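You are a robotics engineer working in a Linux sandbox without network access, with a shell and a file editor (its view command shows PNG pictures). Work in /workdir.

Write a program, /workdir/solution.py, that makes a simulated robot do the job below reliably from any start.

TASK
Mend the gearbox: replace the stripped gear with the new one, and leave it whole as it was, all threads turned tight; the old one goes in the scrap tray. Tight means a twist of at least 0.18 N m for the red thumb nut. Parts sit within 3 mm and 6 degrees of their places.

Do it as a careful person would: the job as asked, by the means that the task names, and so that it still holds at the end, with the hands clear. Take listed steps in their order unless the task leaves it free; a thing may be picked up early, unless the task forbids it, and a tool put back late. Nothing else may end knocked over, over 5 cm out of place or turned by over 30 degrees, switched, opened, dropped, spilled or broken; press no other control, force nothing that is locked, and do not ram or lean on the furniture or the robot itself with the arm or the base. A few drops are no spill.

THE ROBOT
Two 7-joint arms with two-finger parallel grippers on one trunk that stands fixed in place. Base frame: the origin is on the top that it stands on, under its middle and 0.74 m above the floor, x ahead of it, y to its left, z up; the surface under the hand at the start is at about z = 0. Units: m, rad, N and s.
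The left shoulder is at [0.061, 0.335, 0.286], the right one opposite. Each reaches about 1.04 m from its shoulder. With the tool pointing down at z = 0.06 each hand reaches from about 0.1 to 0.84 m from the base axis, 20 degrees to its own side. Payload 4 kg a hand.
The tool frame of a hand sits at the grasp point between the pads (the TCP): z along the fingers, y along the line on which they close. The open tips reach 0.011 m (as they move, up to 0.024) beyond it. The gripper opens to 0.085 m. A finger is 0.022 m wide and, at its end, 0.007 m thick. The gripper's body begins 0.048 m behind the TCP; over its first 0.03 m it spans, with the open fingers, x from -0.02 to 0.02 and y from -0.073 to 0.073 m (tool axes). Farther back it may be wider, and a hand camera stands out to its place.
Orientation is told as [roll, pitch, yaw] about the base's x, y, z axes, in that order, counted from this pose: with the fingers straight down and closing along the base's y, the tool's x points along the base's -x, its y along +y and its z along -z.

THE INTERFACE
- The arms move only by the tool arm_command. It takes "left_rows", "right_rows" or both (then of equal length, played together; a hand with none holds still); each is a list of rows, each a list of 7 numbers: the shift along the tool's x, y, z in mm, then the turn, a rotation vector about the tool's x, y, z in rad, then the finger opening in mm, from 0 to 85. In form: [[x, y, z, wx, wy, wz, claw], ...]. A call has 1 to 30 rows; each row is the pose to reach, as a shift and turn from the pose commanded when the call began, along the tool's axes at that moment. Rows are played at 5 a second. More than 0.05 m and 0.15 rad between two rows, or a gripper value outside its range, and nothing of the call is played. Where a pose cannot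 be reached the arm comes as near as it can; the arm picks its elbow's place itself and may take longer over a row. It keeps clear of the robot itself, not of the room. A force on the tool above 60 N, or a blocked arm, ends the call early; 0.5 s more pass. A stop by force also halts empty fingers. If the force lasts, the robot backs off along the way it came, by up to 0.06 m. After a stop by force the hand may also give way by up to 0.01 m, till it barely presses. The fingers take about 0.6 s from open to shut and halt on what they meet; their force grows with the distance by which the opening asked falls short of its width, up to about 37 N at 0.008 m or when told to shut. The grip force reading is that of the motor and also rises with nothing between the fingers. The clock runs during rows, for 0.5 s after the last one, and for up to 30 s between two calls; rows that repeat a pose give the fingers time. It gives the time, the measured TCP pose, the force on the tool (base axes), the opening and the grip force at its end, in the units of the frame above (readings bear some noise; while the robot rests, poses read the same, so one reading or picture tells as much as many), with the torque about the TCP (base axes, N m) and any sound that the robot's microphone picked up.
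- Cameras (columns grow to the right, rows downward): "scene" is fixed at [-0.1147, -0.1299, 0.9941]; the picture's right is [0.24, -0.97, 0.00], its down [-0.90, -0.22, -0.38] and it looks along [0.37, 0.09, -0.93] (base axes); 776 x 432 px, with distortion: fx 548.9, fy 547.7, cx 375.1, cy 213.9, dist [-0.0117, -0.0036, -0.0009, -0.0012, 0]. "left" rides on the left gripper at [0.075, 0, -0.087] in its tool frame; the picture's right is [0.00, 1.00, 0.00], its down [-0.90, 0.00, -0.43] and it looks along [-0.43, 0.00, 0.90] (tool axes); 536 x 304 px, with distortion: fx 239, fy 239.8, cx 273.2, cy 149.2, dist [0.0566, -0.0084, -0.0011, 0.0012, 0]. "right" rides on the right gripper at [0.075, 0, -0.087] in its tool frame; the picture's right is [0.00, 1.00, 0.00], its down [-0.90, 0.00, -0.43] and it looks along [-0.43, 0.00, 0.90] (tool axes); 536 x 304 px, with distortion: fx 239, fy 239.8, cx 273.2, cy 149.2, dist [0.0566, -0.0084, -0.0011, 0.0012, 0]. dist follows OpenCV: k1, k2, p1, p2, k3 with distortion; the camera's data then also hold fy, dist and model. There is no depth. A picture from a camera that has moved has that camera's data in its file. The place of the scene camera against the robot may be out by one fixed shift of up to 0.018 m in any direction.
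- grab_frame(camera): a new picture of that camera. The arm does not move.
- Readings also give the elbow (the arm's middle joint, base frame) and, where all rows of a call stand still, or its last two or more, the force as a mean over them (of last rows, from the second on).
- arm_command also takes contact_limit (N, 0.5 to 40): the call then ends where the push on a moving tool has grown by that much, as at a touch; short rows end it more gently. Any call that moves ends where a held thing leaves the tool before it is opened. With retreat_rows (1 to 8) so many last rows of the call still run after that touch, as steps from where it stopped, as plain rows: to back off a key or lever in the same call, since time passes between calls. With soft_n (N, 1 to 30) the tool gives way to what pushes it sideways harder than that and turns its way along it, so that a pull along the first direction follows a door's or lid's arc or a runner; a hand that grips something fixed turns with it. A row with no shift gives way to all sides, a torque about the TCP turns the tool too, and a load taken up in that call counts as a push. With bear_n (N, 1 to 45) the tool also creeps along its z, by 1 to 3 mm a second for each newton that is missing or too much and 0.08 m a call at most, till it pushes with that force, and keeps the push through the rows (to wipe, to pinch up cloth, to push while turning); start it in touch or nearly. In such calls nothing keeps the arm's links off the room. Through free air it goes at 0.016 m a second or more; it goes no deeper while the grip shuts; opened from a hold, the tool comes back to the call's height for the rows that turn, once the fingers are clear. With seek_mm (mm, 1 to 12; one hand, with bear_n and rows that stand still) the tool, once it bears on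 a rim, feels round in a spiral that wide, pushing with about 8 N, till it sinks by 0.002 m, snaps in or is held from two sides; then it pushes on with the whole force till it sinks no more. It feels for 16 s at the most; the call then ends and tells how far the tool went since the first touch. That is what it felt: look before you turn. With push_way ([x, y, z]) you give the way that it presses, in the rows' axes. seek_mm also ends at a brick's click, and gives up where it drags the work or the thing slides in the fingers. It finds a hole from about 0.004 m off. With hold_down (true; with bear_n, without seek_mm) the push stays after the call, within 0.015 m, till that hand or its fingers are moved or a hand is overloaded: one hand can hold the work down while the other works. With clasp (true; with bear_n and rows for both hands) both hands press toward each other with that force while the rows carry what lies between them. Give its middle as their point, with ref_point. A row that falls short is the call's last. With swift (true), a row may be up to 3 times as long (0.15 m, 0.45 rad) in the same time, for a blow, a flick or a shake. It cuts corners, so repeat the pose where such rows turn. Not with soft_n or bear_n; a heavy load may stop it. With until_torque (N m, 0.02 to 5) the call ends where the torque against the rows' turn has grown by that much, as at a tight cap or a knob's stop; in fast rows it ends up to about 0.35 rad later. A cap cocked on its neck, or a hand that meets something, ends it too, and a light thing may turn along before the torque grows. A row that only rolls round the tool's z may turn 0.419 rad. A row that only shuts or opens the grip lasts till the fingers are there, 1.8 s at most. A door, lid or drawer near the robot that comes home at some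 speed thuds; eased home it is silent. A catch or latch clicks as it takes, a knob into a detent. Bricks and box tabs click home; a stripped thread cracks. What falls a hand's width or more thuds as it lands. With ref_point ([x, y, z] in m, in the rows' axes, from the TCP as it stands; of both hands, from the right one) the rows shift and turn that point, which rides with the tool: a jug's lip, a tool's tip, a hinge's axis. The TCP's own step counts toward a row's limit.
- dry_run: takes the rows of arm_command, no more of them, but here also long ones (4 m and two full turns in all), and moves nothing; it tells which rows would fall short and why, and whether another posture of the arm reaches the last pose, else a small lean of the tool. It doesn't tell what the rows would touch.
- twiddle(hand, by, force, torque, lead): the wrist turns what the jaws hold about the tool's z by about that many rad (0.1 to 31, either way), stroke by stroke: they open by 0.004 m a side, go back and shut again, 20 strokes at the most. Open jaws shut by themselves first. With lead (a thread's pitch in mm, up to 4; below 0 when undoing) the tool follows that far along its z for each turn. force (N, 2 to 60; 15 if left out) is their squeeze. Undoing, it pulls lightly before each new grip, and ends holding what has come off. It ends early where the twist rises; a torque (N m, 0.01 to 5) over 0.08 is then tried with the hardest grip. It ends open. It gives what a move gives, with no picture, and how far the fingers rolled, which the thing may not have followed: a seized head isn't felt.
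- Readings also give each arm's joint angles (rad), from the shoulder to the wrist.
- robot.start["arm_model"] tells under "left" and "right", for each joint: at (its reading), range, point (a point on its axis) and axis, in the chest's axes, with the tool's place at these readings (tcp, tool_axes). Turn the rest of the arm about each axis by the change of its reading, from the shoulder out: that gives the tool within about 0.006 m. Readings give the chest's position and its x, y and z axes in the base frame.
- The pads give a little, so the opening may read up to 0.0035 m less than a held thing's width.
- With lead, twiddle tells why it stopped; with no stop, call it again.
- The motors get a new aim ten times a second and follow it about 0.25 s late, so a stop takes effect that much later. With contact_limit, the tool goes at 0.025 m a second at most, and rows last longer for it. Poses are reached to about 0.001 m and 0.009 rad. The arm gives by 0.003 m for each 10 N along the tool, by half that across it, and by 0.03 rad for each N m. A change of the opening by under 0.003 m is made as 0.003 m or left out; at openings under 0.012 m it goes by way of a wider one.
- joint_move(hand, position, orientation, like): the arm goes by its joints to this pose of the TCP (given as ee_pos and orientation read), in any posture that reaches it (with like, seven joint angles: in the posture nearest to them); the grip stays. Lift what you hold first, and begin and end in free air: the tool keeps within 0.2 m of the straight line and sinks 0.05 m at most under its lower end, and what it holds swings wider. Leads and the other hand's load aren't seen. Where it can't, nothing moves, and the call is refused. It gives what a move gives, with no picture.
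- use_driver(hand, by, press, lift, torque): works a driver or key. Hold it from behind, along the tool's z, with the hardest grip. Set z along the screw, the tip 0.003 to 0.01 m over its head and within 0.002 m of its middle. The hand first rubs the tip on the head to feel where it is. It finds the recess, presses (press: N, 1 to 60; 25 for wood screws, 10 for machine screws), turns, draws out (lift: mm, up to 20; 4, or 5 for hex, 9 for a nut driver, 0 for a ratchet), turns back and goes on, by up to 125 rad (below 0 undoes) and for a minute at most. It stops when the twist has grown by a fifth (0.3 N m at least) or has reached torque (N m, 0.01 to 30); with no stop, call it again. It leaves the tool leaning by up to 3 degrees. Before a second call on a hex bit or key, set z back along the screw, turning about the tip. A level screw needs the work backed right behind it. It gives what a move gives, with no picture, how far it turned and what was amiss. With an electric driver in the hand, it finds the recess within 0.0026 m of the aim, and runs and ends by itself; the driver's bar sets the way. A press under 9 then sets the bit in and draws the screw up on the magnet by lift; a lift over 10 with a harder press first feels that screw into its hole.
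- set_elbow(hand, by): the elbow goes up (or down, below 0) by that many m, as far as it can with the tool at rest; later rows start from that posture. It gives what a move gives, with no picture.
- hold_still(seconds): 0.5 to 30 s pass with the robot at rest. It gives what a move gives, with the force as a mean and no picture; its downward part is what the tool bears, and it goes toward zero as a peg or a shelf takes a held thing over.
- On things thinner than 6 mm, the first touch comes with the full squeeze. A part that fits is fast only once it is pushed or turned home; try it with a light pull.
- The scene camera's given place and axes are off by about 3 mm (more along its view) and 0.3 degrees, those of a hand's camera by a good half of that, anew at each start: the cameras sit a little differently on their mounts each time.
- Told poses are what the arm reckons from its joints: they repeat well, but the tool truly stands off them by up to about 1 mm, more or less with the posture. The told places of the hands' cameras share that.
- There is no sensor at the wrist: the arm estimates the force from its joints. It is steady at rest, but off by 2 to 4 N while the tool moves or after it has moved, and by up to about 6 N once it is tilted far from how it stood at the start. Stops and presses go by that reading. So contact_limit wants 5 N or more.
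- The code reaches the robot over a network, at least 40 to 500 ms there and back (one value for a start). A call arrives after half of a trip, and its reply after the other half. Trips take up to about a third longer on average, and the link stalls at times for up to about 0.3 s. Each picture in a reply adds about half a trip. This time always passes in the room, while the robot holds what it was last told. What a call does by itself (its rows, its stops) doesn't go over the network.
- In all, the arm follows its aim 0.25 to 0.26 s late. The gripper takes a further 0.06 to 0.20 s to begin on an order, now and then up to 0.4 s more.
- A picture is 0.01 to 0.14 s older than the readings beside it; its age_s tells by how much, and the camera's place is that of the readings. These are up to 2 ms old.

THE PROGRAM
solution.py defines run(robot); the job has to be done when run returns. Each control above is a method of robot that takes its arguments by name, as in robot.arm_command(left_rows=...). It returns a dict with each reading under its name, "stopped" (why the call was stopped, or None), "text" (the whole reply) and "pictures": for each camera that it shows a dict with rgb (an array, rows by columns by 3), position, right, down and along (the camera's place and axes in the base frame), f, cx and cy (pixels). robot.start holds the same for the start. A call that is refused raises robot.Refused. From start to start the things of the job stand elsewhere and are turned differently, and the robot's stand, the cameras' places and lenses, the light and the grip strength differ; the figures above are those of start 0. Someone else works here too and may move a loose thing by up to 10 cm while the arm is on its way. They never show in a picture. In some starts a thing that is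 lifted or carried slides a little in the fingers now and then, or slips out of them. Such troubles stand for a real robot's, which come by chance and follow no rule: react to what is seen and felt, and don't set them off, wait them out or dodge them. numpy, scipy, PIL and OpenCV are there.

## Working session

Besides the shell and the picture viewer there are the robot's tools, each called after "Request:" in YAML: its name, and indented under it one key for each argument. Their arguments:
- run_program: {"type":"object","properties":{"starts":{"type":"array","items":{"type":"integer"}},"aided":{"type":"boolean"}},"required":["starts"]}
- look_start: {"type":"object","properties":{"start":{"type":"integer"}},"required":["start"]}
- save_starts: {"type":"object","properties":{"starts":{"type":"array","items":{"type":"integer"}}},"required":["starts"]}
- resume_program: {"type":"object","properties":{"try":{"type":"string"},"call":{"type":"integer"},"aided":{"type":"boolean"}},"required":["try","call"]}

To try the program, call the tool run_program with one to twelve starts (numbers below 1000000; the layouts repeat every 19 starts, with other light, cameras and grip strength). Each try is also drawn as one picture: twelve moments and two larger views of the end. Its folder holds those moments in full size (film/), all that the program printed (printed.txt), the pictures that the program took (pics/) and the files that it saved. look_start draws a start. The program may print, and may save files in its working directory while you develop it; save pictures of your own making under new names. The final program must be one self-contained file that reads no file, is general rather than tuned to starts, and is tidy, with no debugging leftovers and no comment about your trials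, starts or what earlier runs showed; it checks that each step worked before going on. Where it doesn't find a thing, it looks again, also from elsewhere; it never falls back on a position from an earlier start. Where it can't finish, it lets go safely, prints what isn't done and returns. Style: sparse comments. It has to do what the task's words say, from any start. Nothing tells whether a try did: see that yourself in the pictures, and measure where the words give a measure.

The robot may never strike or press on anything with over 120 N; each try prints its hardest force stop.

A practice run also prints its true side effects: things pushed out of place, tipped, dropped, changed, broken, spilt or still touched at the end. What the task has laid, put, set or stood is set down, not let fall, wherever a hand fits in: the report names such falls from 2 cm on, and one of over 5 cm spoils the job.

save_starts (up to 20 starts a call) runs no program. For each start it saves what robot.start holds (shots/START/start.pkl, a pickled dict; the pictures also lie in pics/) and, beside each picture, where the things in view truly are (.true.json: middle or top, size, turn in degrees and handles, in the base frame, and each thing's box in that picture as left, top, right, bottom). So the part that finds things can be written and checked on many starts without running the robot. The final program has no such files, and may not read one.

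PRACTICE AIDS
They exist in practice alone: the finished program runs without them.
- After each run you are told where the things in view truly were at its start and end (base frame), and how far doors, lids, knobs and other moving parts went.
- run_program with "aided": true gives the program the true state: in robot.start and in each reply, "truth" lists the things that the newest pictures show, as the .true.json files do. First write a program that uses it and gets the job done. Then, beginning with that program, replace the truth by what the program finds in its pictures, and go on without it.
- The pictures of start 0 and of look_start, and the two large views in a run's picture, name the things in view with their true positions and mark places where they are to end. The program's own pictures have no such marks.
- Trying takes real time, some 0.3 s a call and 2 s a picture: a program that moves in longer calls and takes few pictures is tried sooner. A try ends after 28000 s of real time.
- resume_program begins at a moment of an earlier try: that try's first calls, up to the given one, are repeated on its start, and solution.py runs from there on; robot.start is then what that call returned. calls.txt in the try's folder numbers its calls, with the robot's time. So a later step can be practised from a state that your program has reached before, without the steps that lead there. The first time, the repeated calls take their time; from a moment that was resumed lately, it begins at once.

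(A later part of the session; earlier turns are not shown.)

```bash
cd /workdir && cat dev/p3.py
```

```text
# ---------------------------------------------------------------- the job

class Part:
    """A loose part: its looks, its size, how it is gripped and where it stands."""

    def __init__(self, name, shape, sure, size, width, opening, grip_height, held_shape=None):
        self.name, self.shape, self.held_shape, self.sure = name, shape, held_shape or shape, sure
        self.length, self.breadth, self.height = size
        self.width, self.opening, self.grip_height = width, opening, grip_height
        self.overlap = self.height + TIP - grip_height
        self.round = self.length == self.breadth
        self.pose, self.base, self.fitted, self.regrips = np.zeros(3), 0.0, False, 0

    def underside(self, grow=0.0):
        if self.round:
            return np.concatenate([circle(self.length / 2 + grow, 0, count=12)[0], circle(self.length / 5, 0, count=4)[0]])
        return slab(-self.length / 2 - grow, self.length / 2 + grow, self.breadth / 2 + grow, 0)

    def blocks(self):
        top = self.base + self.height
        return [post(self.pose, self.length / 2, top) if self.round else block(self.pose, self.length, self.breadth, top)]

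    def offset(self, tilt=0.0, along=0.0):
        """The middle of its underside as seen from the TCP, in the hand's level axes."""
        tip = self.grip_height - TIP + 0.011 * abs(math.sin(tilt))
        return np.array([along - TIP * math.sin(tilt), 0, -tip - TIP * math.cos(tilt)])


def hand_poses(places, base, offset, tilt):
    """Hand poses that put a part, held at offset, at the places (x, y, hand's yaw)."""
    places = np.atleast_2d(places)
    xy = placed(-offset[None], places)[:, 0, :2]
    return np.column_stack([xy, places[:, 2], np.full(len(xy), base - offset[2]), np.full(len(xy), tilt)])


class Job:
    TABLE = [0.19, -0.04, 0], (0.26, 0.37)
    SURVEY = [(0.2, 0.07, PI / 2), (0.2, -0.07, PI / 2), (0.2, -0.23, PI / 2)]
    SECOND_SURVEY = [(0.24, -0.2, 2.9), (0.24, 0.05, 2.9), (0.32, 0.14, 1.6), (0.26, 0.05, 0.3), (0.26, -0.2, 0.0)]

    def __init__(self, robot):
        self.robot, self.arm, self.bench = robot, Arm(robot, 'left'), Bench()
        self.mount, self.tint, self.leaflet = np.zeros(6), None, None
        self.held, self.hold, self.square = None, np.zeros(3), True
        self.nuts = [Part(name, nut_shape, 0.45, (0.026, 0.026, NUT_HEIGHT), 0.0256, 0.038, 0.0278)
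                     for name in ('first nut', 'second nut')]
        self.cover = Part('cover', cover_shape, 0.45, (0.158, 0.055, COVER_HEIGHT), 0.0547, 0.07, 0.0305)
        gear = (0.036, 0.036, GEAR_HEIGHT), 0.015, 0.028, 0.0355, bore_shape
        self.new_gear = Part('new gear', gear_shape, 0.95, *gear)
        self.old_gear = Part('stripped gear', old_gear_shape, 0.7, *gear)

    # ---- looking

    def look(self):
        return View(self.robot.grab_frame(camera='left')['pictures']['left'], self.mount, self.tint)

    def survey(self, places):
        self.arm.claw = 0.085 if self.held is None else self.arm.claw
        self.go(self.arm.height(0.33))
        views = []
        for place in places:
            self.arm.move(np.array([*place, 0.33, 0]))
            views.append(self.look())
            if self.leaflet is not None:
                views[-1].mask_out(self.leaflet)
        return views

    def note(self, part, pose, base, fitted=False):
        part.pose, part.base, part.fitted = np.array(pose[:3], float), base, fitted
        self.bench.blocks[part.name] = part.blocks()

    def fit_tray(self, views, guess, span):
        pose, score = fit(views, tray_shape(), guess, span, PI / 2, 0.012, 0.002)
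        if score > 0.45:
            self.tray = pose
            self.bench.blocks['tray'] = [block(pose, 0.11, 0.09, 0.023)]
        return score > 0.45

    def resting(self, part, base):
        """A test for places where the part could be lying at this height."""
        point, ignore = np.zeros((1, 3)), (part.name, 'kept free', 'unknown')
        twins = [nut.pose[:2] for nut in self.nuts if part in self.nuts and nut is not part]

        def test(poses):
            if base == 0:
                return self.bench.floor(poses, point, 0.008, ignore) <= 0
            borne = self.bench.floor(poses, point, part.length / 2, (*ignore, 'leaflet', 'robot')) > base - 0.005
            apart = np.all([np.linalg.norm(poses[:, :2] - twin, axis=1) > 0.02 for twin in twins], axis=0)
            return borne & apart & (self.bench.floor(poses, point, 0, ignore) < base + 0.02)
        return test

    def find_things(self):
        self.arm.move(self.arm.height(max(self.arm.aim[2], 0.33)))
        Arm(self.robot, 'right').swing(0.22, -0.7, 1.6, 0.4)
        self.arm.swing(0.2, 0.06, PI / 2, 0.38)
        pictures = []
        for places in (self.SURVEY, self.SECOND_SURVEY):
            pictures += [view.picture for view in self.survey(places)]
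            missing = self.read_survey(pictures)
            if not missing:
                return
        raise Trouble(f'the {missing} is not to be seen')

    def read_survey(self, pictures):
        """Finds the things of the job in the pictures; gives the name of one that is missing."""
        views = [View(picture) for picture in pictures]
        self.box, score = fit(views, box_shape(), [0.2, -0.05, PI / 2], (0.15, 0.22), PI / 2, 0.009, 0.001)
        if score < 0.35:
            return 'gearbox'
        self.tint = table_tint(views, rectangle(0.23, 0.115, 0), self.box)
        self.views = views = [View(picture, tint=self.tint) for picture in pictures]
        self.bench.blocks['gearbox'] = [block(self.box, 0.196, 0.08, 0.06)]
        foot, score = fit(views, leaflet_shape(), [0.35, -0.05, 0], (0.2, 0.3), 0.6, 0.018, 0.002)
        if score > 0.45:
            face = grid(np.linspace(0, 1, 20), np.linspace(-0.5, 0.5, 20))[:, [0, 1, 0]]
            self.leaflet = placed(face * [LEAFLET_LEAN, LEAFLET_WIDTH, LEAFLET_HEIGHT], foot)
            self.bench.blocks['leaflet'] = [
                block(foot, LEAFLET_DEPTH - k * LEAFLET_LEAN + 0.004, LEAFLET_WIDTH + 0.012,
                      (k + 0.04) * LEAFLET_HEIGHT + 0.004, (LEAFLET_DEPTH + k * LEAFLET_LEAN - 0.004) / 2)
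                for k in np.arange(0, 1, 0.04)]
        if not self.fit_tray(views, *self.TABLE):
            return 'scrap tray'
        gear, score = fit(views, gear_shape(0), *self.TABLE, 0, 0.003, 0.001, self.resting(self.new_gear, 0))
        if score < self.new_gear.sure:
            return 'new gear'
        self.note(self.new_gear, gear, 0.0)
        return None

    def measure_gearbox(self):
        """Sights both nuts from close by, which also tells how the camera sits on the hand."""
        places = placed(np.array([[STUD, 0, 0], [-STUD, 0, 0]]), self.box)[0, :, :2]
        yaw = self.box[2] + PI * round((self.arm.easy_yaw(self.box) - 0.5 - self.box[2]) / PI)
        places = places[np.argsort(-places @ heading(yaw))]
        easy = self.arm.easy_yaw(places[0])
        self.arm.claw, sightings = 0.05, []
        for xy, turn, z, seen in [(self.box, yaw, 0.17, (0, 1)), (places[1], yaw, 0.1, (1,)), (self.box, yaw, 0.1, (1,)),
                                  *[(places[0], easy + turn, 0.1, (0,)) for turn in (1.5, 0, -1.5)]]:
            self.travel(np.array([*xy[:2], turn, z, 0]))
            view = self.look()
            for k in seen:
                pose, score = fit([view], nut_shape(NUT_SEAT), [*places[k], 0], 0.012)
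                if score > self.nuts[k].sure:
                    sightings.append((view.picture, k, pose[:2]))
        if len(sightings) < 5:
            raise Trouble('the nuts are not to be seen on the gearbox')
        self.mount, self.studs = calibrate(sightings, places)
        along = self.studs[0] - self.studs[1]
        self.box = np.array([*self.studs.mean(axis=0), yaw + wrap(math.atan2(along[1], along[0]) - yaw)])
        self.bench.blocks['gearbox'] = [block(self.box, 0.196, 0.08, 0.005), block(self.box, 0.16, 0.06, 0.013)]
        self.bench.blocks['studs'] = [post(stud, 0.008, 0.054) for stud in self.studs]
        self.bench.blocks['gears'] = [block(self.box, 0.102, 0.046, 0.037)]
        self.note(self.cover, self.box, COVER_SEAT, fitted=True)
        for nut, stud in zip(self.nuts, self.studs):
            self.note(nut, [*stud, 0], NUT_SEAT, fitted=True)

    def sight(self, part):
        """Looks for the part about where it was last known to be."""
        pose, score = fit([self.look()], part.shape(part.base), part.pose, 0.02, 0 if part.round else 0.3,
                          allowed=self.resting(part, part.base))
        seen = score > part.sure * (0.7 if part.base else 1)
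        if seen:
            self.note(part, pose, part.base)
        return seen

    def search(self, part):
        """Looks all over for a part that is not where it was: on the table, or fallen on something."""
        self.bench.blocks.pop('unknown', None)
        middle, span = self.TABLE
        turn, step = (0, 0.003) if part.round else (PI / 2, 0.007)
        views = []
        for places in (self.SURVEY, self.SECOND_SURVEY):
            views += self.survey(places)
            finds = []
            for base in np.arange(0, 0.05, 0.007):
                pose, score = fit(views, part.shape(base), [*middle[:2], part.pose[2]], span, turn, step, 0.001,
                                  self.resting(part, base))
                finds.append((agreement(views, part.shape(base), pose) * (1 if base else 1.1), score, pose, base))
            _, score, pose, base = max(finds, key=lambda find: find[0])
            if score > part.sure * (1.3 if places is self.SURVEY else 0.7):
                return self.note(part, pose, base)
        raise Trouble(f'the {part.name} is not to be seen')

    def search_tray(self):
        if not any(self.fit_tray(self.survey(places), *self.TABLE) for places in (self.SURVEY, self.SECOND_SURVEY)):
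            raise Trouble('the scrap tray is not to be seen')

    # ---- handling

    def body(self, opening, tilt):
        """The hand and what it holds, with room for that to slide down in the fingers."""
        hand, part = hand_body(opening, tilt), self.held
        return np.concatenate([hand, part.underside() + self.hold - [0, 0, 0.6 * part.overlap]]) if part else hand

    def holding(self):
        return self.held is not None and self.arm.width > self.held.width - 0.004

    def check_hold(self):
        if self.held and not self.holding():
            raise Mishap(f'the {self.held.name} slipped out')

    def go(self, *poses, **options):
        done = self.arm.move(*poses, **options)
        self.check_hold()
        if not done:
            raise Mishap('the hand did not get where it was sent')

    def way_to(self, goal):
        opening = max(self.arm.claw, self.arm.width)
        body = np.concatenate([self.body(opening, tilt) for tilt in {self.arm.tilt, goal[4]}])
        return self.bench.route(self.arm, goal, body, ('kept free',))

    def travel(self, goal):
        path = self.way_to(goal)
        if path[0, 3] - self.arm.aim[2] > 0.002:
            self.go(path[0], step=0.01 if self.held else 0.03)
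        self.go(*path)
        if path[-1, 3] - goal[3] > 0.001 and self.arm.lower(goal[3], limit=10) > 0.003:
            self.check_hold()
            raise Mishap('something is in the way of the hand')
        self.check_hold()

    def best(self, poses, cost, what):
        """The cheapest of the hand poses that the arm can get to."""
        tried = []
        for i in np.argsort(cost):
            if len(tried) > 25 or not np.isfinite(cost[i]):
                break
            if all(np.linalg.norm((poses[i] - pose) * [15, 15, 1, 0, 3]) > 0.25 for pose in tried):
                if self.arm.can_follow([*self.way_to(poses[i]), poses[i]]):
                    return i
                tried.append(poses[i])
        raise Trouble(f'there is no room to {what}')

    def choose_grip(self, part, yaw, failed):
        """A hand pose for gripping the part where it stands, and the part's offset in that grip."""
        easy = self.arm.easy_yaw(part.pose)
        ignore = (part.name, 'kept free', *(('gears', 'studs') if part.fitted else ()))
        if not part.round:
            yaws, slides = part.pose[2] + np.array([-2 * PI, 0, 2 * PI]), (0, 0.006, 0.012, 0.018)
        elif part.fitted:
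            yaws, slides = self.box[2] + np.arange(-0.6, 0.61, 0.1), (0,)
        else:
            yaws, slides = easy + np.arange(-2.6, 2.61, 0.13), (0,)
        poses, offsets, cost = [], [], []
        for tilt in (0,) if part.fitted else (0, -0.13, 0.13, -0.26, 0.26, -0.39, 0.39, -0.52, 0.52):
            for slide in slides:
                offset = part.offset(tilt, slide)
                some = hand_poses(grid(part.pose[:1], part.pose[1:2], yaws), part.base, offset, tilt)
                room = self.bench.room(some, hand_body(part.opening, tilt), ignore)
                price = (0.15 * abs(some[:, 2] - (easy if yaw is None else yaw)) + 10 * slide - 60 * room
                         + (room == 0) * 5 + (tilt != 0) * 0.7 + abs(tilt)
                         + sum(abs(wrap(some[:, 2] - pose[2], PI)) + abs(tilt - pose[4]) < 0.4 for pose in failed))
                poses.append(some)
                offsets += [offset] * len(some)
                cost.append(np.where(self.arm.reaches(some), price, np.inf))
        poses = np.concatenate(poses)
        i = self.best(poses, np.concatenate(cost), f'grip the {part.name}')
        return poses[i], offsets[i]

    def pick(self, part, yaw=None):
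        arm, failed = self.arm, []
        for _ in range(8):
            arm.claw = part.opening
            pose, offset = self.choose_grip(part, yaw, failed)
            self.travel(pose + up(0.045))
            if not part.fitted:
                expected = part.pose
                if not self.sight(part):
                    self.search(part)
                    continue
                if np.linalg.norm((part.pose - expected) * [1, 1, 0.07]) > 0.008:
                    continue
                turn = pose[2] if part.round else pose[2] + wrap(part.pose[2] - pose[2])
                pose = hand_poses([*part.pose[:2], turn], part.base, offset, pose[4])[0]
                self.go(pose + up(0.04))
            astray = part.base > 0 and not part.fitted
            left = arm.lower(pose[3], limit=10)
            if left < (0.012 if astray else 0.003):
                if left > 0.003:
                    self.go(arm.pose + up(0.002))
                arm.grip(0, gripping=part.fitted)
                if abs(arm.width - part.width) < 0.0025:
                    self.held, self.hold, self.square = part, offset, not (astray or arm.tilt)
                    del self.bench.blocks[part.name]
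                    return
                arm.grip(part.opening)
            failed.append(pose)
            self.go(arm.height(pose[3] + 0.045), step=0.01)
        raise Trouble(f'the {part.name} cannot be gripped')

    def pick_square(self, part):
        """Grips the part straight from above, moving it to a clear place first if need be."""
< truncated lines 295-303 >
...ch place."""
        seen = np.nan_to_num([view.sample('table', placed(points, places)) for view in self.views]).max(axis=0)
        return (seen > 0.4).mean(axis=1) > 0.95

    def free_place(self, part, offset, tilt):
        """A place (x, y, hand's yaw) on the table for the part, with room for the hand to take it again."""
        places = grid(np.arange(0.1, 0.43, 0.015), np.arange(-0.34, 0.27, 0.015), np.arange(0, 4.3, PI / 12))
        strain = abs(places[:, 2] - self.arm.easy_yaw(places))
        upright = hand_poses(places, 0, part.offset(), 0)
        keep = (strain < 1.2) & self.arm.reaches(upright) & self.arm.reaches(hand_poses(places, 0, offset, tilt))
        keep &= np.linalg.norm(places[:, :2] - self.arm.shoulder, axis=1) > 0.27
        keep &= self.bench.floor(places, part.underside(), 0.012) <= 0
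        if not keep.any():
            raise Trouble(f'there is no room to put the {part.name} down')
        places, strain = places[keep], strain[keep]
        poses = hand_poses(places, 0, offset, tilt)
        room = np.minimum(self.bench.room(poses, hand_body(part.opening, tilt)),
                          self.bench.room(upright[keep], hand_body(part.opening)))
        cost = (np.linalg.norm(places[:, :2] - self.box[:2], axis=1) + 0.03 * strain - 20 * room
                + 0.3 * ~self.bare(part.underside(0.005), places))
        return places[self.best(poses, np.where(room > 0.004, cost, np.inf), f'put the {part.name} down')]

    def let_go(self, part, place, base, fitted=False):
        self.held = None
        self.arm.grip(part.opening)
        self.note(part, place, base, fitted)
        self.go(self.arm.height(base + part.height + TIP + 0.012), step=0.01)

    def put_down(self, place, base):
        """An early touch means something in the way; at two places running, that the part hangs low."""
        part, blocks = self.held, self.bench.blocks
        pose = hand_poses(place, base, self.hold, self.arm.tilt)[0]
        self.travel(pose + up(0.04 + 0.6 * part.overlap))
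        left = self.arm.lower(pose[3], past=0.012, limit=6)
        self.check_hold()
        if blocks.pop('unknown', None) is None and left > part.overlap + 0.002:
            blocks['unknown'] = [post(place, part.breadth / 2, base + left)]
            raise Mishap(f'something is in the way of the {part.name}')
        self.let_go(part, place, base)

    def put_aside(self):
        self.put_down(self.free_place(self.held, self.hold, self.arm.tilt), 0.0)

    def hold_over(self, place, base, gap):
        """Brings the held part to gap over its seat, by how it is seen to lie in the fingers; gives the seated pose."""
        part, arm = self.held, self.arm
        self.travel(hand_poses(place, base + gap + 0.006, self.hold, 0)[0])
        hand = np.array([*arm.at[:2], math.atan2(-arm.at_axes[1, 0], -arm.at_axes[0, 0])])
        guess = [*placed(self.hold[None], hand)[0, 0, :2], hand[2]]
        pose, score = fit([self.look()], part.held_shape(arm.at[2] + self.hold[2]), guess, 0.009, 0, 0.001)
        if (score < 0.3 or np.linalg.norm(pose[:2] - guess[:2]) > 0.0025) and part.regrips < 2:
            part.regrips += 1
            raise Mishap(f'the {part.name} has slid in the fingers')
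        if score > 0.3:
            self.hold = np.array([(pose - hand)[:2] @ heading(hand[2]), 0, self.hold[2]])
        seated = hand_poses(place, base, self.hold, 0)[0]
        self.go(seated + up(gap))
        return seated

    def slide_on(self, seated, slack):
        """Lowers the held part over its pin or studs till within slack of the seated height."""
        arm = self.arm
        if arm.lower(seated[3], past=0.003) > slack:
            self.check_hold()
            arm.press(8, seek_mm=3)
        self.check_hold()
        if arm.at[2] - seated[3] > slack:
            raise Mishap(f'the {self.held.name} does not go on')

    def check_seat(self, part, top):
        """Feels with the shut fingers that the fitted part stands no higher than it should."""
        self.arm.grip(0)
        self.go(np.array([*part.pose[:2], self.arm.yaw, self.arm.aim[2], 0]))
        proud = self.arm.lower(top + TIP, past=0.004, limit=6)
        self.arm.move(self.arm.pose + up(0.015), step=0.008)
        if proud > 0.0018:
            self.note(part, part.pose, part.base + proud, fitted=True)
            raise Mishap(f'the {part.name} stands proud')

    def insist(self, what, step):
        """Runs a step, and after a mishap frees the hand and runs it again."""
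        for attempt in range(12):
            try:
                if attempt:
                    self.recover()
                return step()
            except Mishap as mishap:
                print(f'{mishap}; trying again')
        raise Trouble(f'{what} keeps going wrong')

    def recover(self):
        if self.holding():
            self.go(self.arm.pose + up(0.02), step=0.005)
            self.put_aside()
        elif self.held:
            part, self.held = self.held, None
            self.note(part, [*self.arm.at[:2], self.arm.yaw], 0.0)
            self.search(part)

    # ---- the threads

    def stroke_start(self, stud, z, turn):
        return np.array([*stud, self.arm.easy_yaw(stud) - 0.2 + turn, z, 0])

    def unscrew(self, nut, stud):
        arm, z = self.arm, NUT_SEAT + nut.grip_height
        arm.claw = nut.opening
        self.travel(self.stroke_start(stud, z + 0.022, -1.5))
        if arm.lower(z, limit=10) > 0.003:
            raise Mishap('the fingers do not get round the nut')
        for stroke in range(1, 30):
            arm.grip(0, gripping=True)
            if abs(arm.width - nut.width) > 0.003:
                raise Trouble(f'the {nut.name} is not where it was seen')
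            arm.roll(-3.0, lead=PITCH, gripping=True)
            if stroke > 8 and arm.comes_up():
                self.held, self.hold = nut, nut.offset()
                del self.bench.blocks[nut.name]
                return
            arm.claw = nut.opening
            arm.roll(3.0)
            self.go(self.stroke_start(stud, z + PITCH * min(stroke * 3.0 / (2 * PI), THREAD_TURNS), -1.5))
        raise Trouble(f'the {nut.name} does not come off')

    def start_nut(self, nut, stud):
        """Sets the nut on its stud and turns it till it has caught; tells how many turns that took."""
        arm, mouth = self.arm, NUT_SEAT + THREAD_TURNS * PITCH
        self.pick_square(nut)
        self.slide_on(self.hold_over(self.stroke_start(stud, 0, 1.0)[:3], mouth, 0.008), 0.0018)
        yaw = arm.yaw
        arm.press(5)
        arm.roll(2.4, rate=0.2 if abs(self.hold[0]) < 0.0001 else 0.14, about=(-self.hold[0], 0), bear_n=4)
        self.check_hold()
        if arm.comes_up():
            raise Mishap(f'the {nut.name} does not take the thread')
        self.held = None
        self.note(nut, [*stud, 0], mouth, fitted=True)
        arm.grip(nut.opening)
        return (yaw - arm.yaw) / (2 * PI)

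    def grip_to_tighten(self, nut, stud, turns, claw):
        start = self.stroke_start(stud, NUT_SEAT + nut.grip_height + PITCH * max(THREAD_TURNS - turns, 0), 1.5)
        self.arm.claw = nut.opening
        self.arm.roll(self.arm.yaw - start[2])
        self.go(start)
        self.arm.grip(claw, gripping=True)
        if abs(self.arm.width - nut.width) > 0.003:
            self.arm.grip(nut.opening)
            self.search(nut)
            raise Mishap(f'the {nut.name} has left its stud')

    def tighten(self, nut, stud, turns):
        """Runs the nut down till three strokes in a row are stopped by the twist, then turns till the pads slip."""
        arm, stops, felt = self.arm, 0, False
        while stops < 3 and turns < THREAD_TURNS + 3:
            running = turns < THREAD_TURNS - 1
            self.grip_to_tighten(nut, stud, turns, nut.width - 0.005 if running else 0)
            yaw = arm.yaw
            free = arm.roll(3.0 if running else 2.8, 0.4 if running else 0.1, PITCH, gripping=True,
                            until_torque=0.35 if turns < THREAD_TURNS + 0.5 else 0.26)
            turns += (yaw - arm.yaw) / (2 * PI)
            stops = 0 if free else stops + 1 if yaw - arm.yaw < 1.2 else 1
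            felt |= not (free or running)
        self.grip_to_tighten(nut, stud, turns, 0)
        arm.roll(1.4, 0.05, gripping=True)
        self.let_go(nut, [*stud, 0], NUT_SEAT, fitted=True)
        self.check_seat(nut, NUT_SEAT + NUT_HEIGHT)
        if not felt:
            raise Trouble(f'the {nut.name} does not come tight')

    # ---- the steps

    def take_nuts_off(self):
        if all(nut.fitted for nut in self.nuts):
            place = self.free_place(self.cover, self.cover.offset(0, 0.009), 0)
            self.bench.blocks['kept free'] = [block(place, 0.16, 0.09, COVER_HEIGHT)]
        for nut, stud in zip(self.nuts, self.studs):
            if nut.base > 0:
                self.unscrew(nut, stud) if nut.fitted else self.pick(nut)
                self.go(self.arm.pose + up(0.008), step=0.004)
                self.put_aside()
        del self.bench.blocks['kept free']

    def take_cover_off(self):
        if self.cover.base > 0 or self.bench.floor(self.cover.pose[None], self.cover.underside(), 0.005, ('cover',)) > 0:
            self.pick(self.cover)
            self.go(self.arm.pose + up(0.03), step=0.004)
            self.put_aside()

    def find_old_gear(self):
        self.arm.claw = self.old_gear.opening
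        sides = np.array([[*(self.box[:2] + s * IDLER * heading(self.box[2])), 0] for s in (1, -1)])
        for ahead, z in (0.02, 0.1), (0.05, 0.12), (-0.01, 0.14):
            self.travel(np.array([*(self.box[:2] + ahead * heading(self.box[2])), self.box[2], z, 0]))
            scores = likeness(self.look(), self.old_gear.shape(GEAR_SEAT)[:2], sides, 0.002)
            if scores.max() > 0.25:
                self.pin = sides[np.argmax(scores), :2]
                return self.note(self.old_gear, [*self.pin, 0], GEAR_SEAT, fitted=True)
        raise Trouble('the stripped gear is not to be seen')

    def tray_place(self):
        spots = placed(grid([-0.02, -0.01, 0, 0.01, 0.02], [-0.012, 0, 0.012], [0]), self.tray)[0, :, :2]
        easy = self.arm.easy_yaw(self.tray)
        places = np.array([[*spot, easy + turn] for spot in spots for turn in np.arange(-2.3, 2.31, 0.23)])
        poses = hand_poses(places, TRAY_FLOOR, self.hold, self.arm.tilt)
        room = self.bench.room(poses, hand_body(self.old_gear.opening, self.arm.tilt), ('tray',))
        cost = 10 * np.linalg.norm(places[:, :2] - self.tray[:2], axis=1) + 0.1 * abs(places[:, 2] - easy) - 60 * room
        cost = np.where(self.arm.reaches(poses), cost + 5 * (room == 0), np.inf)
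        return places[self.best(poses, cost, 'reach the tray')]

    def in_tray(self, part):
        offset = part.pose[:2] - self.tray[:2]
        return (part.base < 0.015 and abs(offset @ heading(self.tray[2])) < 0.045
                and abs(offset @ heading(self.tray[2] + PI / 2)) < 0.035)

    def scrap_old_gear(self):
        gear = self.old_gear
        if 'tray' not in self.bench.blocks:
            self.search_tray()
        if not self.in_tray(gear):
            self.pick(gear, self.box[2])
            self.go(self.arm.pose + up(0.028), step=0.004)
            for _ in range(4):
                place, expected = self.tray_place(), self.tray
                self.travel(hand_poses(place, 0.06, self.hold, self.arm.tilt)[0])
                self.sight_tray()
                if np.linalg.norm(self.tray[:2] - expected[:2]) < 0.008:
                    break
            self.put_down(place, TRAY_FLOOR)
            self.go(self.arm.height(0.11))
            self.sight_tray()
            if not self.sight(gear):
                self.search(gear)
        if not self.in_tray(gear):
            raise Mishap('the stripped gear is not in the tray')

    def sight_tray(self):
        if not self.fit_tray([self.look()], self.tray, 0.12):
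            del self.bench.blocks['tray']
            raise Mishap('the scrap tray is not where it was')

    def fit_new_gear(self):
        gear, arm = self.new_gear, self.arm
        self.pick_square(gear)
        yaws = self.box[2] + np.arange(-0.6, 0.61, 0.05)
        poses = hand_poses(grid(self.pin[:1], self.pin[1:], yaws), GEAR_SEAT, self.hold, 0)
        room = self.bench.room(poses, hand_body(gear.opening), ('gears', 'studs'))
        room = np.convolve(room, np.ones(5) / 5, 'same')
        yaw = yaws[np.argmax(room - 0.002 * abs(yaws - self.box[2]))]
        seated = self.hold_over([*self.pin, yaw], GEAR_SEAT, 0.026)
        self.slide_on(seated, 0.011)
        for turn in (0.08, -0.16, 0.22, -0.28, 0.28, -0.28, 0.28, -0.28):
            if arm.at[2] - seated[3] < 0.0015:
                break
            arm.roll(turn, 0.025, about=(-self.hold[0], 0), bear_n=5)
        else:
            raise Mishap('the teeth do not mesh')
        self.check_hold()
        self.let_go(gear, [*self.pin, 0], GEAR_SEAT, fitted=True)
        self.check_seat(gear, PIN_TOP)

    def put_cover_on(self):
        self.pick_square(self.cover)
        self.slide_on(self.hold_over(self.box, COVER_SEAT, 0.044), 0.002)
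        self.let_go(self.cover, self.box, COVER_SEAT, fitted=True)
        self.check_seat(self.cover, COVER_SEAT + COVER_HEIGHT)

    def put_nut_on(self, k):
        nut, stud = self.nuts[k], self.studs[k]
        if nut.fitted:
            self.unscrew(nut, stud)
            raise Mishap(f'the {nut.name} has to be started afresh')
        self.tighten(nut, stud, self.start_nut(nut, stud))

    def stand_back(self):
        """Sets down whatever is held, and raises the hand clear."""
        if self.holding():
            try:
                self.insist('freeing the hand', self.recover)
            except Exception:
                self.arm.lower(-self.hold[2], past=0.006)
        self.held = None
        self.arm.grip(min(max(self.arm.width + 0.012, self.arm.claw), 0.085))
        self.arm.move(self.arm.height(max(self.arm.aim[2], 0.33)))
        self.arm.move(np.array([0.24, 0.06, 2.0, 0.35, 0]))


def run(robot):
    job = Job(robot)
    steps = {'finding the parts': job.find_things, 'measuring the gearbox': job.measure_gearbox,
             'taking the nuts off': job.take_nuts_off, 'taking the cover off': job.take_cover_off,
             'finding the stripped gear': job.find_old_gear, 'scrapping the stripped gear': job.scrap_old_gear,
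             'fitting the new gear': job.fit_new_gear, 'putting the cover on': job.put_cover_on,
             'tightening the first nut': lambda: job.put_nut_on(0),
             'tightening the second nut': lambda: job.put_nut_on(1)}
    try:
        for what in list(steps):
            job.insist(what, steps[what])
            del steps[what]
        print('The gearbox is mended.')
    except Exception as error:
        print(f'Stopped: {error}. Not done: {", ".join(steps)}.')
    job.stand_back()
```

```bash
cd /workdir && sed -n 290,308p dev/p3.py; cat dev/wrap.py; cat dev/drop.py; cat dev/data.py; cat dev/ed.py; cat dev/c.sh dev/s.sh; cat dev/crop.py; cat dev/mont.py; ls runs | tail -30; nproc; free -g
```

```text
            self.go(arm.height(pose[3] + 0.045), step=0.01)
        raise Trouble(f'the {part.name} cannot be gripped')

    def pick_square(self, part):
        """Grips the part straight from above, moving it to a clear place first if need be."""
        for _ in range(4):
            self.pick(part)
            if self.square:
                return
            self.put_aside()
        raise Trouble(f'the {part.name} cannot be gripped from above')

    def bare(self, points, places):
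        """Whether the table was seen to be empty under the points at each place."""
        seen = np.nan_to_num([view.sample('table', placed(points, places)) for view in self.views]).max(axis=0)
        return (seen > 0.4).mean(axis=1) > 0.95

    def free_place(self, part, offset, tilt):
        """A place (x, y, hand's yaw) on the table for the part, with room for the hand to take it again."""


# ---- development logging only
import time as _time, pickle as _pickle
np.set_printoptions(suppress=True, precision=4, linewidth=220)
_LOG = open('log.txt', 'w')
_S = {'t': 0, 'truth': [], 'n': 0, 'elbow': -1, 'reply': None}
def _log(*a):
    print('[%d %.0f]' % (_S['n'], _S['t']), *a, file=_LOG, flush=True)
def _truth(*keys):
    return [(t['name'][:7], t['centre'], t.get('yaw'), t.get('tilt')) for t in _S['truth'] if 'centre' in t and any(k in t['name'] for k in keys)]
class _Robot:
    def __init__(s, r): s._r = r; s.start = r.start; s.Refused = r.Refused
    def __getattr__(s, name):
        f = getattr(s._r, name)
        def g(**kw):
            _S['n'] += 1
            try: d = f(**kw)
            except s.Refused as e:
                _log('REFUSED', name, e); raise
            if 'time_s' in d: _S['t'] = d['time_s']
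            if name == 'grab_frame':
                _S['truth'] = d.get('truth', []); _S.setdefault('seen', []).extend(_truth('nut', 'new', 'cover', 'stripped'))
            if name == 'dry_run' and 'every row' not in d['text']: _log('dry:', d['text'][:200].replace('\n', ' | '))
            if d.get('left_elbow', [0, 0])[1] > 0.36: _log('ELBOW', d['left_elbow'], d['left_ee_pos'], d['left_orientation'])
            if 'left_elbow' in d: _S['elbow'] = max(_S['elbow'], d['left_elbow'][1]); _S['reply'] = d
            if name == 'arm_command':
                ex = ' | '.join(l for l in d['text'].split('\n') if not l.startswith(('right_', 'chest', 'left_', 'time_s', 'truth', 'head', 'left joints', 'right joints')))
                opts = {k: v for k, v in kw.items() if not k.endswith('rows')}
                if len(kw.get('left_rows', [])) == 29 and not opts: _log('FINISH tz', d['left_ft_torque'][2], 'grip', d['left_grip_force'], d['left_orientation'][2])
                if ex or opts: _log('  cmd', opts, d['left_ee_pos'], d['left_orientation'][2], 'f', d['left_contact_force'], 'tz', d['left_ft_torque'][2], 'w', d['left_gripper_width'], ex[:130])
            return d
        return g
def _wrap(cls, name, show=None):
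    f = getattr(cls, name)
    def g(self, *a, **k):
        t = _time.process_time()
        r = f(self, *a, **k)
        _log(name, *[getattr(x, 'name', x) for x in a if not callable(x) and np.size(x) < 8], '->', r if np.size(r) < 8 else '', show(self) if show else '', 'cpu %.1f' % (_time.process_time() - t))
        return r
    setattr(cls, name, g)
_fit = fit
def fit(views, shape, guess, span, *a, **k):
    p, s = _fit(views, shape, guess, span, *a, **k)
    near = [(n, np.round((p[:2] - c[:2]) * 1000, 1).tolist(), c[2], y, tl) for n, c, y, tl in _truth('gear', 'nut', 'tray') if np.linalg.norm(p[:2] - c[:2]) < 0.009]
    _log('  fit', shape[0][0], 'z %.4f' % shape[0][2][0, 2], p, 'score %.2f' % s, 'moved', np.round((p - guess)[:2] * 1000, 1), near)
    return p, s
for _n in ('free_place', 'tray_place', 'put_down', 'search', 'unscrew', 'start_nut', 'slide_on', 'recover', 'find_old_gear', 'search_tray'):
    _wrap(Job, _n)
_wrap(Job, 'measure_gearbox', lambda j: (j.mount * 1000, j.studs.ravel(), j.box))
_wrap(Job, 'pick', lambda j: (j.arm.pose, j.arm.width))
_wrap(Job, 'hold_over', lambda j: j.hold)
def _after(j):
    if 'truth' in j.robot.start: j.look(); return _truth('nut', 'new', 'cover', 'stripped')
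_wrap(Job, 'tighten', _after)
_wrap(Job, 'let_go', _after)
_wrap(Arm, 'comes_up')
_wrap(Arm, 'lower')
_rec = Job.recover
def _rec2(self):
    if 'truth' in self.robot.start:
        d = self.robot.grab_frame(camera='scene'); a = _truth('nut', 'new', 'cover', 'stripped'); self.look()
        _log('RECOVER', self.held and self.held.name, 'w', self.arm.width, self.arm.at, 'scene', a, 'hand', [t for t in _truth('nut', 'new', 'cover', 'stripped') if t not in a])
    _rec(self)
Job.recover = _rec2
_search = Job.search
def _search2(self, part):
    _S['seen'] = []; key = {'cover': 'gearbox', 'new gear': 'new gea', 'stripped gear': 'strippe'}.get(part.name, 'red thu')
    try: _search(self, part)
    finally: _log('SEARCHED', part.name, part.pose, part.base, 'truth', sorted({str(t[1:]) for t in _S['seen'] if t[0] == key}))
Job.search = _search2
_way = Job.travel
def _travel(self, goal):
    _S['top'] = 0; _way(self, goal); _log('travel', goal, 'top %.3f' % _S['top'], 'elbow', _S['reply']['left_elbow'])
Job.travel = _travel
_go = Job.go
def _go2(self, *poses, **k):
    _S['top'] = max([_S.get('top', 0)] + [p[3] for p in poses]); _go(self, *poses, **k)
Job.go = _go2
_ins = Job.insist
def _ins2(self, what, step):
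    def st():
        try: return step()
        except Mishap as m: _log('MISHAP', what, ':', m); raise
        except Trouble: raise
        except Exception:
            import traceback; traceback.print_exc(); _log(traceback.format_exc()); raise
    return _ins(self, what, st)
Job.insist = _ins2
_run = run
def run(robot):
    _run(_Robot(robot))
    print('elbow y max', _S['elbow'], 'cpu %.0f' % _time.process_time())


# ---- development only: injected drops
_rng = np.random.default_rng()
_D = {'next': None, 'part': None, 'count': 0}
_go_plain = Job.go
def _go3(self, *poses, **k):
    if self.held is not _D['part']:
        _D['part'] = self.held
        _D['next'] = _rng.uniform(0, 0.16) if self.held and _rng.random() < 0.45 and _D['count'] < 5 else None
    if self.held and _D['next'] is not None:
        path = [self.arm.pose, *self.arm.path(poses, 0.008)]
        run = np.cumsum([np.linalg.norm((b - a)[[0, 1, 3]]) for a, b in zip(path, path[1:])])
        if run[-1] > _D['next']:
            i = int(np.searchsorted(run, _D['next']))
            if i: _go_plain(self, *path[1:i + 1][::-3][::-1], **k)
            self.arm.grip(self.held.width + 0.008); self.arm.grip(self.held.width + 0.008)
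            _D['next'] = None; _D['count'] += 1
            _log('DROP', self.held.name, self.arm.pose)
            self.arm.width = 0.0
            raise Mishap('test drop')
        _D['next'] -= run[-1]
    _go_plain(self, *poses, **k)
Job.go = _go3
import sys,glob,re; sys.path.insert(0,'dev')
from vis import load
from pic import pic
from p1 import *
np.set_printoptions(suppress=True,precision=2,linewidth=200)
def nums(s): return [float(x) for x in re.findall(r'-?\d+\.?\d*(?:e-?\d+)?',s)]
def context(run):
    log=open(run+'/log.txt').read().split('\n')
    l=[x for x in log if 'measure_gearbox' in x][0]; v=nums(l.split('None')[1]); mount=np.array(v[:6])/1000; box=v[10:13]
    g=[int(l.split()[0]) for l in open(run+'/calls.txt') if l.strip().endswith('grab_frame')]
    tint=table_tint([View(load(pic(run,n))) for n in g[:3]],rectangle(0.23,0.115,0),box)
    return log,mount,tint,box
def fits(run,pattern,name):
    log,mount,tint,box=context(run)
    for l in log:
        if re.search(pattern,l):
            n=int(l[1:].split()[0]); p=np.array(nums(l.split('[')[2].split(']')[0])); z=float(l.split(' z ')[1].split()[0])
            m=re.search(r"\('%s[a-z ]*', (\[[^)]*)\)"%name,l)
            if m:
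                t=nums(m.group(1)); yield n,View(load(pic(run,n)),mount,tint),p,z,np.array([p[0]-t[0]/1000,p[1]-t[1]/1000,p[2]+wrap(np.radians(t[3])-p[2],PI)]),t[2]
class Ed:
    def __init__(e, path): e.path = path; e.s = open(path).read()
    def sub(e, old, new):
        assert e.s.count(old) == 1, (e.s.count(old), old[:70])
        e.s = e.s.replace(old, new)
    def method(e, name, new):
        s = e.s; a = s.index('    def %s(' % name)
        ends = [i for i in (s.find('\n    def ', a + 5), s.find('\n    # ---- ', a), s.find('\n\ndef ', a), s.find('\n\nclass ', a), s.find('\n\n# ----', a)) if i > 0] or [len(s)]
        e.s = s[:a] + new.strip('\n') + '\n' + s[min(ends):] if new else s[:a] + s[min(ends) + 1:]
    def save(e): open(e.path, 'w').write(e.s)
#!/bin/bash
# part-related lines: c.sh run pattern
grep -v "comes_up\|travel\|put_down\|until_torque" $1/log.txt | python3 -c "
import sys,re
key=sys.argv[1]
for l in sys.stdin:
    l=l.replace('np.float64','').replace('stopped in row','STOP').rstrip()
    l=re.sub(r\"\('(?!%s)[a-z ]+', [^)]*\),? ?\"%key,'',l)
    l=re.sub(r'\(left hand\).*','',l); l=re.sub(r' cpu [0-9.]+','',l)
    print(l[:190])
" "$2" | awk -F'[][ ]' -v a=$3 -v b=$4 '$2>=a && $2<=b'
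#!/bin/bash
# short view of a run's log
grep -v "cmd {" $1/log.txt | grep -v "comes_up -> False\|put_down\|travel" | sed "s/np.float64//g; s/\[('new gea.*//" | cut -c1-${2:-170}
# crop.py out  run:call:x:y:z:half ...   crops around a world point
from data import *
tiles=[]
for a in sys.argv[2:]:
    run,n,x,y,z,h=a.split(':'); run='runs/'+run; h=float(h)
    g=[int(l.split()[0]) for l in open(run+'/calls.txt') if l.strip().endswith('grab_frame')]
    n=min(g,key=lambda k:abs(k-int(n)))
    v=View(load(pic(run,n))); P=np.array([float(x),float(y),float(z)]); u,w=v.project(P); r=h*v.picture['f']/((P-v.eye)@v.axes[2])
    M=np.array([[r/125,0,u-r],[0,r/125,w-r]],np.float32)
    t=cv2.warpAffine(v.picture['rgb'][...,::-1],M,(250,250),flags=cv2.INTER_CUBIC|cv2.WARP_INVERSE_MAP)
    cv2.putText(t,run[5:]+':%d'%n,(2,12),0,0.4,(0,255,255)); tiles.append(t)
while len(tiles)%6: tiles.append(tiles[0]*0)
cv2.imwrite(sys.argv[1],np.vstack([np.hstack(tiles[i:i+6]) for i in range(0,len(tiles),6)]))
import sys,cv2,numpy as np
out=sys.argv[1]; cols=int(sys.argv[2]); k=float(sys.argv[3])
import os
if os.path.exists(out): os.remove(out)
ims=[cv2.imread(f) for f in sys.argv[4:]]
names=sys.argv[4:]
ims=[cv2.resize(i,None,fx=k,fy=k,interpolation=cv2.INTER_CUBIC if k>1 else cv2.INTER_AREA) for i in ims]
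h=max(i.shape[0] for i in ims); w=max(i.shape[1] for i in ims)
rows=(len(ims)+cols-1)//cols
M=np.zeros((rows*h,cols*w,3),np.uint8)
for n,i in enumerate(ims):
    M[n//cols*h:n//cols*h+i.shape[0], n%cols*w:n%cols*w+i.shape[1]]=i
    cv2.putText(M,'/'.join(names[n].replace('/pics','').split('/')[-2:])[:-4],(n%cols*w+3,n//cols*h+14),0,0.45,(0,255,255),1)
cv2.imwrite(out,M)
021_start10
021_start11
021_start12
021_start13
021_start15
021_start16
021_start17
021_start18
021_start2
021_start4
021_start6
021_start9
022_start13
023_start13
024_start13
025_start11
025_start12
025_start13
025_start4
025_start6
025_start7
026_start6
027_start0
027_start1
027_start10
027_start2
027_start3
027_start5
027_start8
027_start9
2
               total        used        free      shared  buff/cache   available
Mem:               3           0           3           0           0           3
Swap:              0           0           0
```

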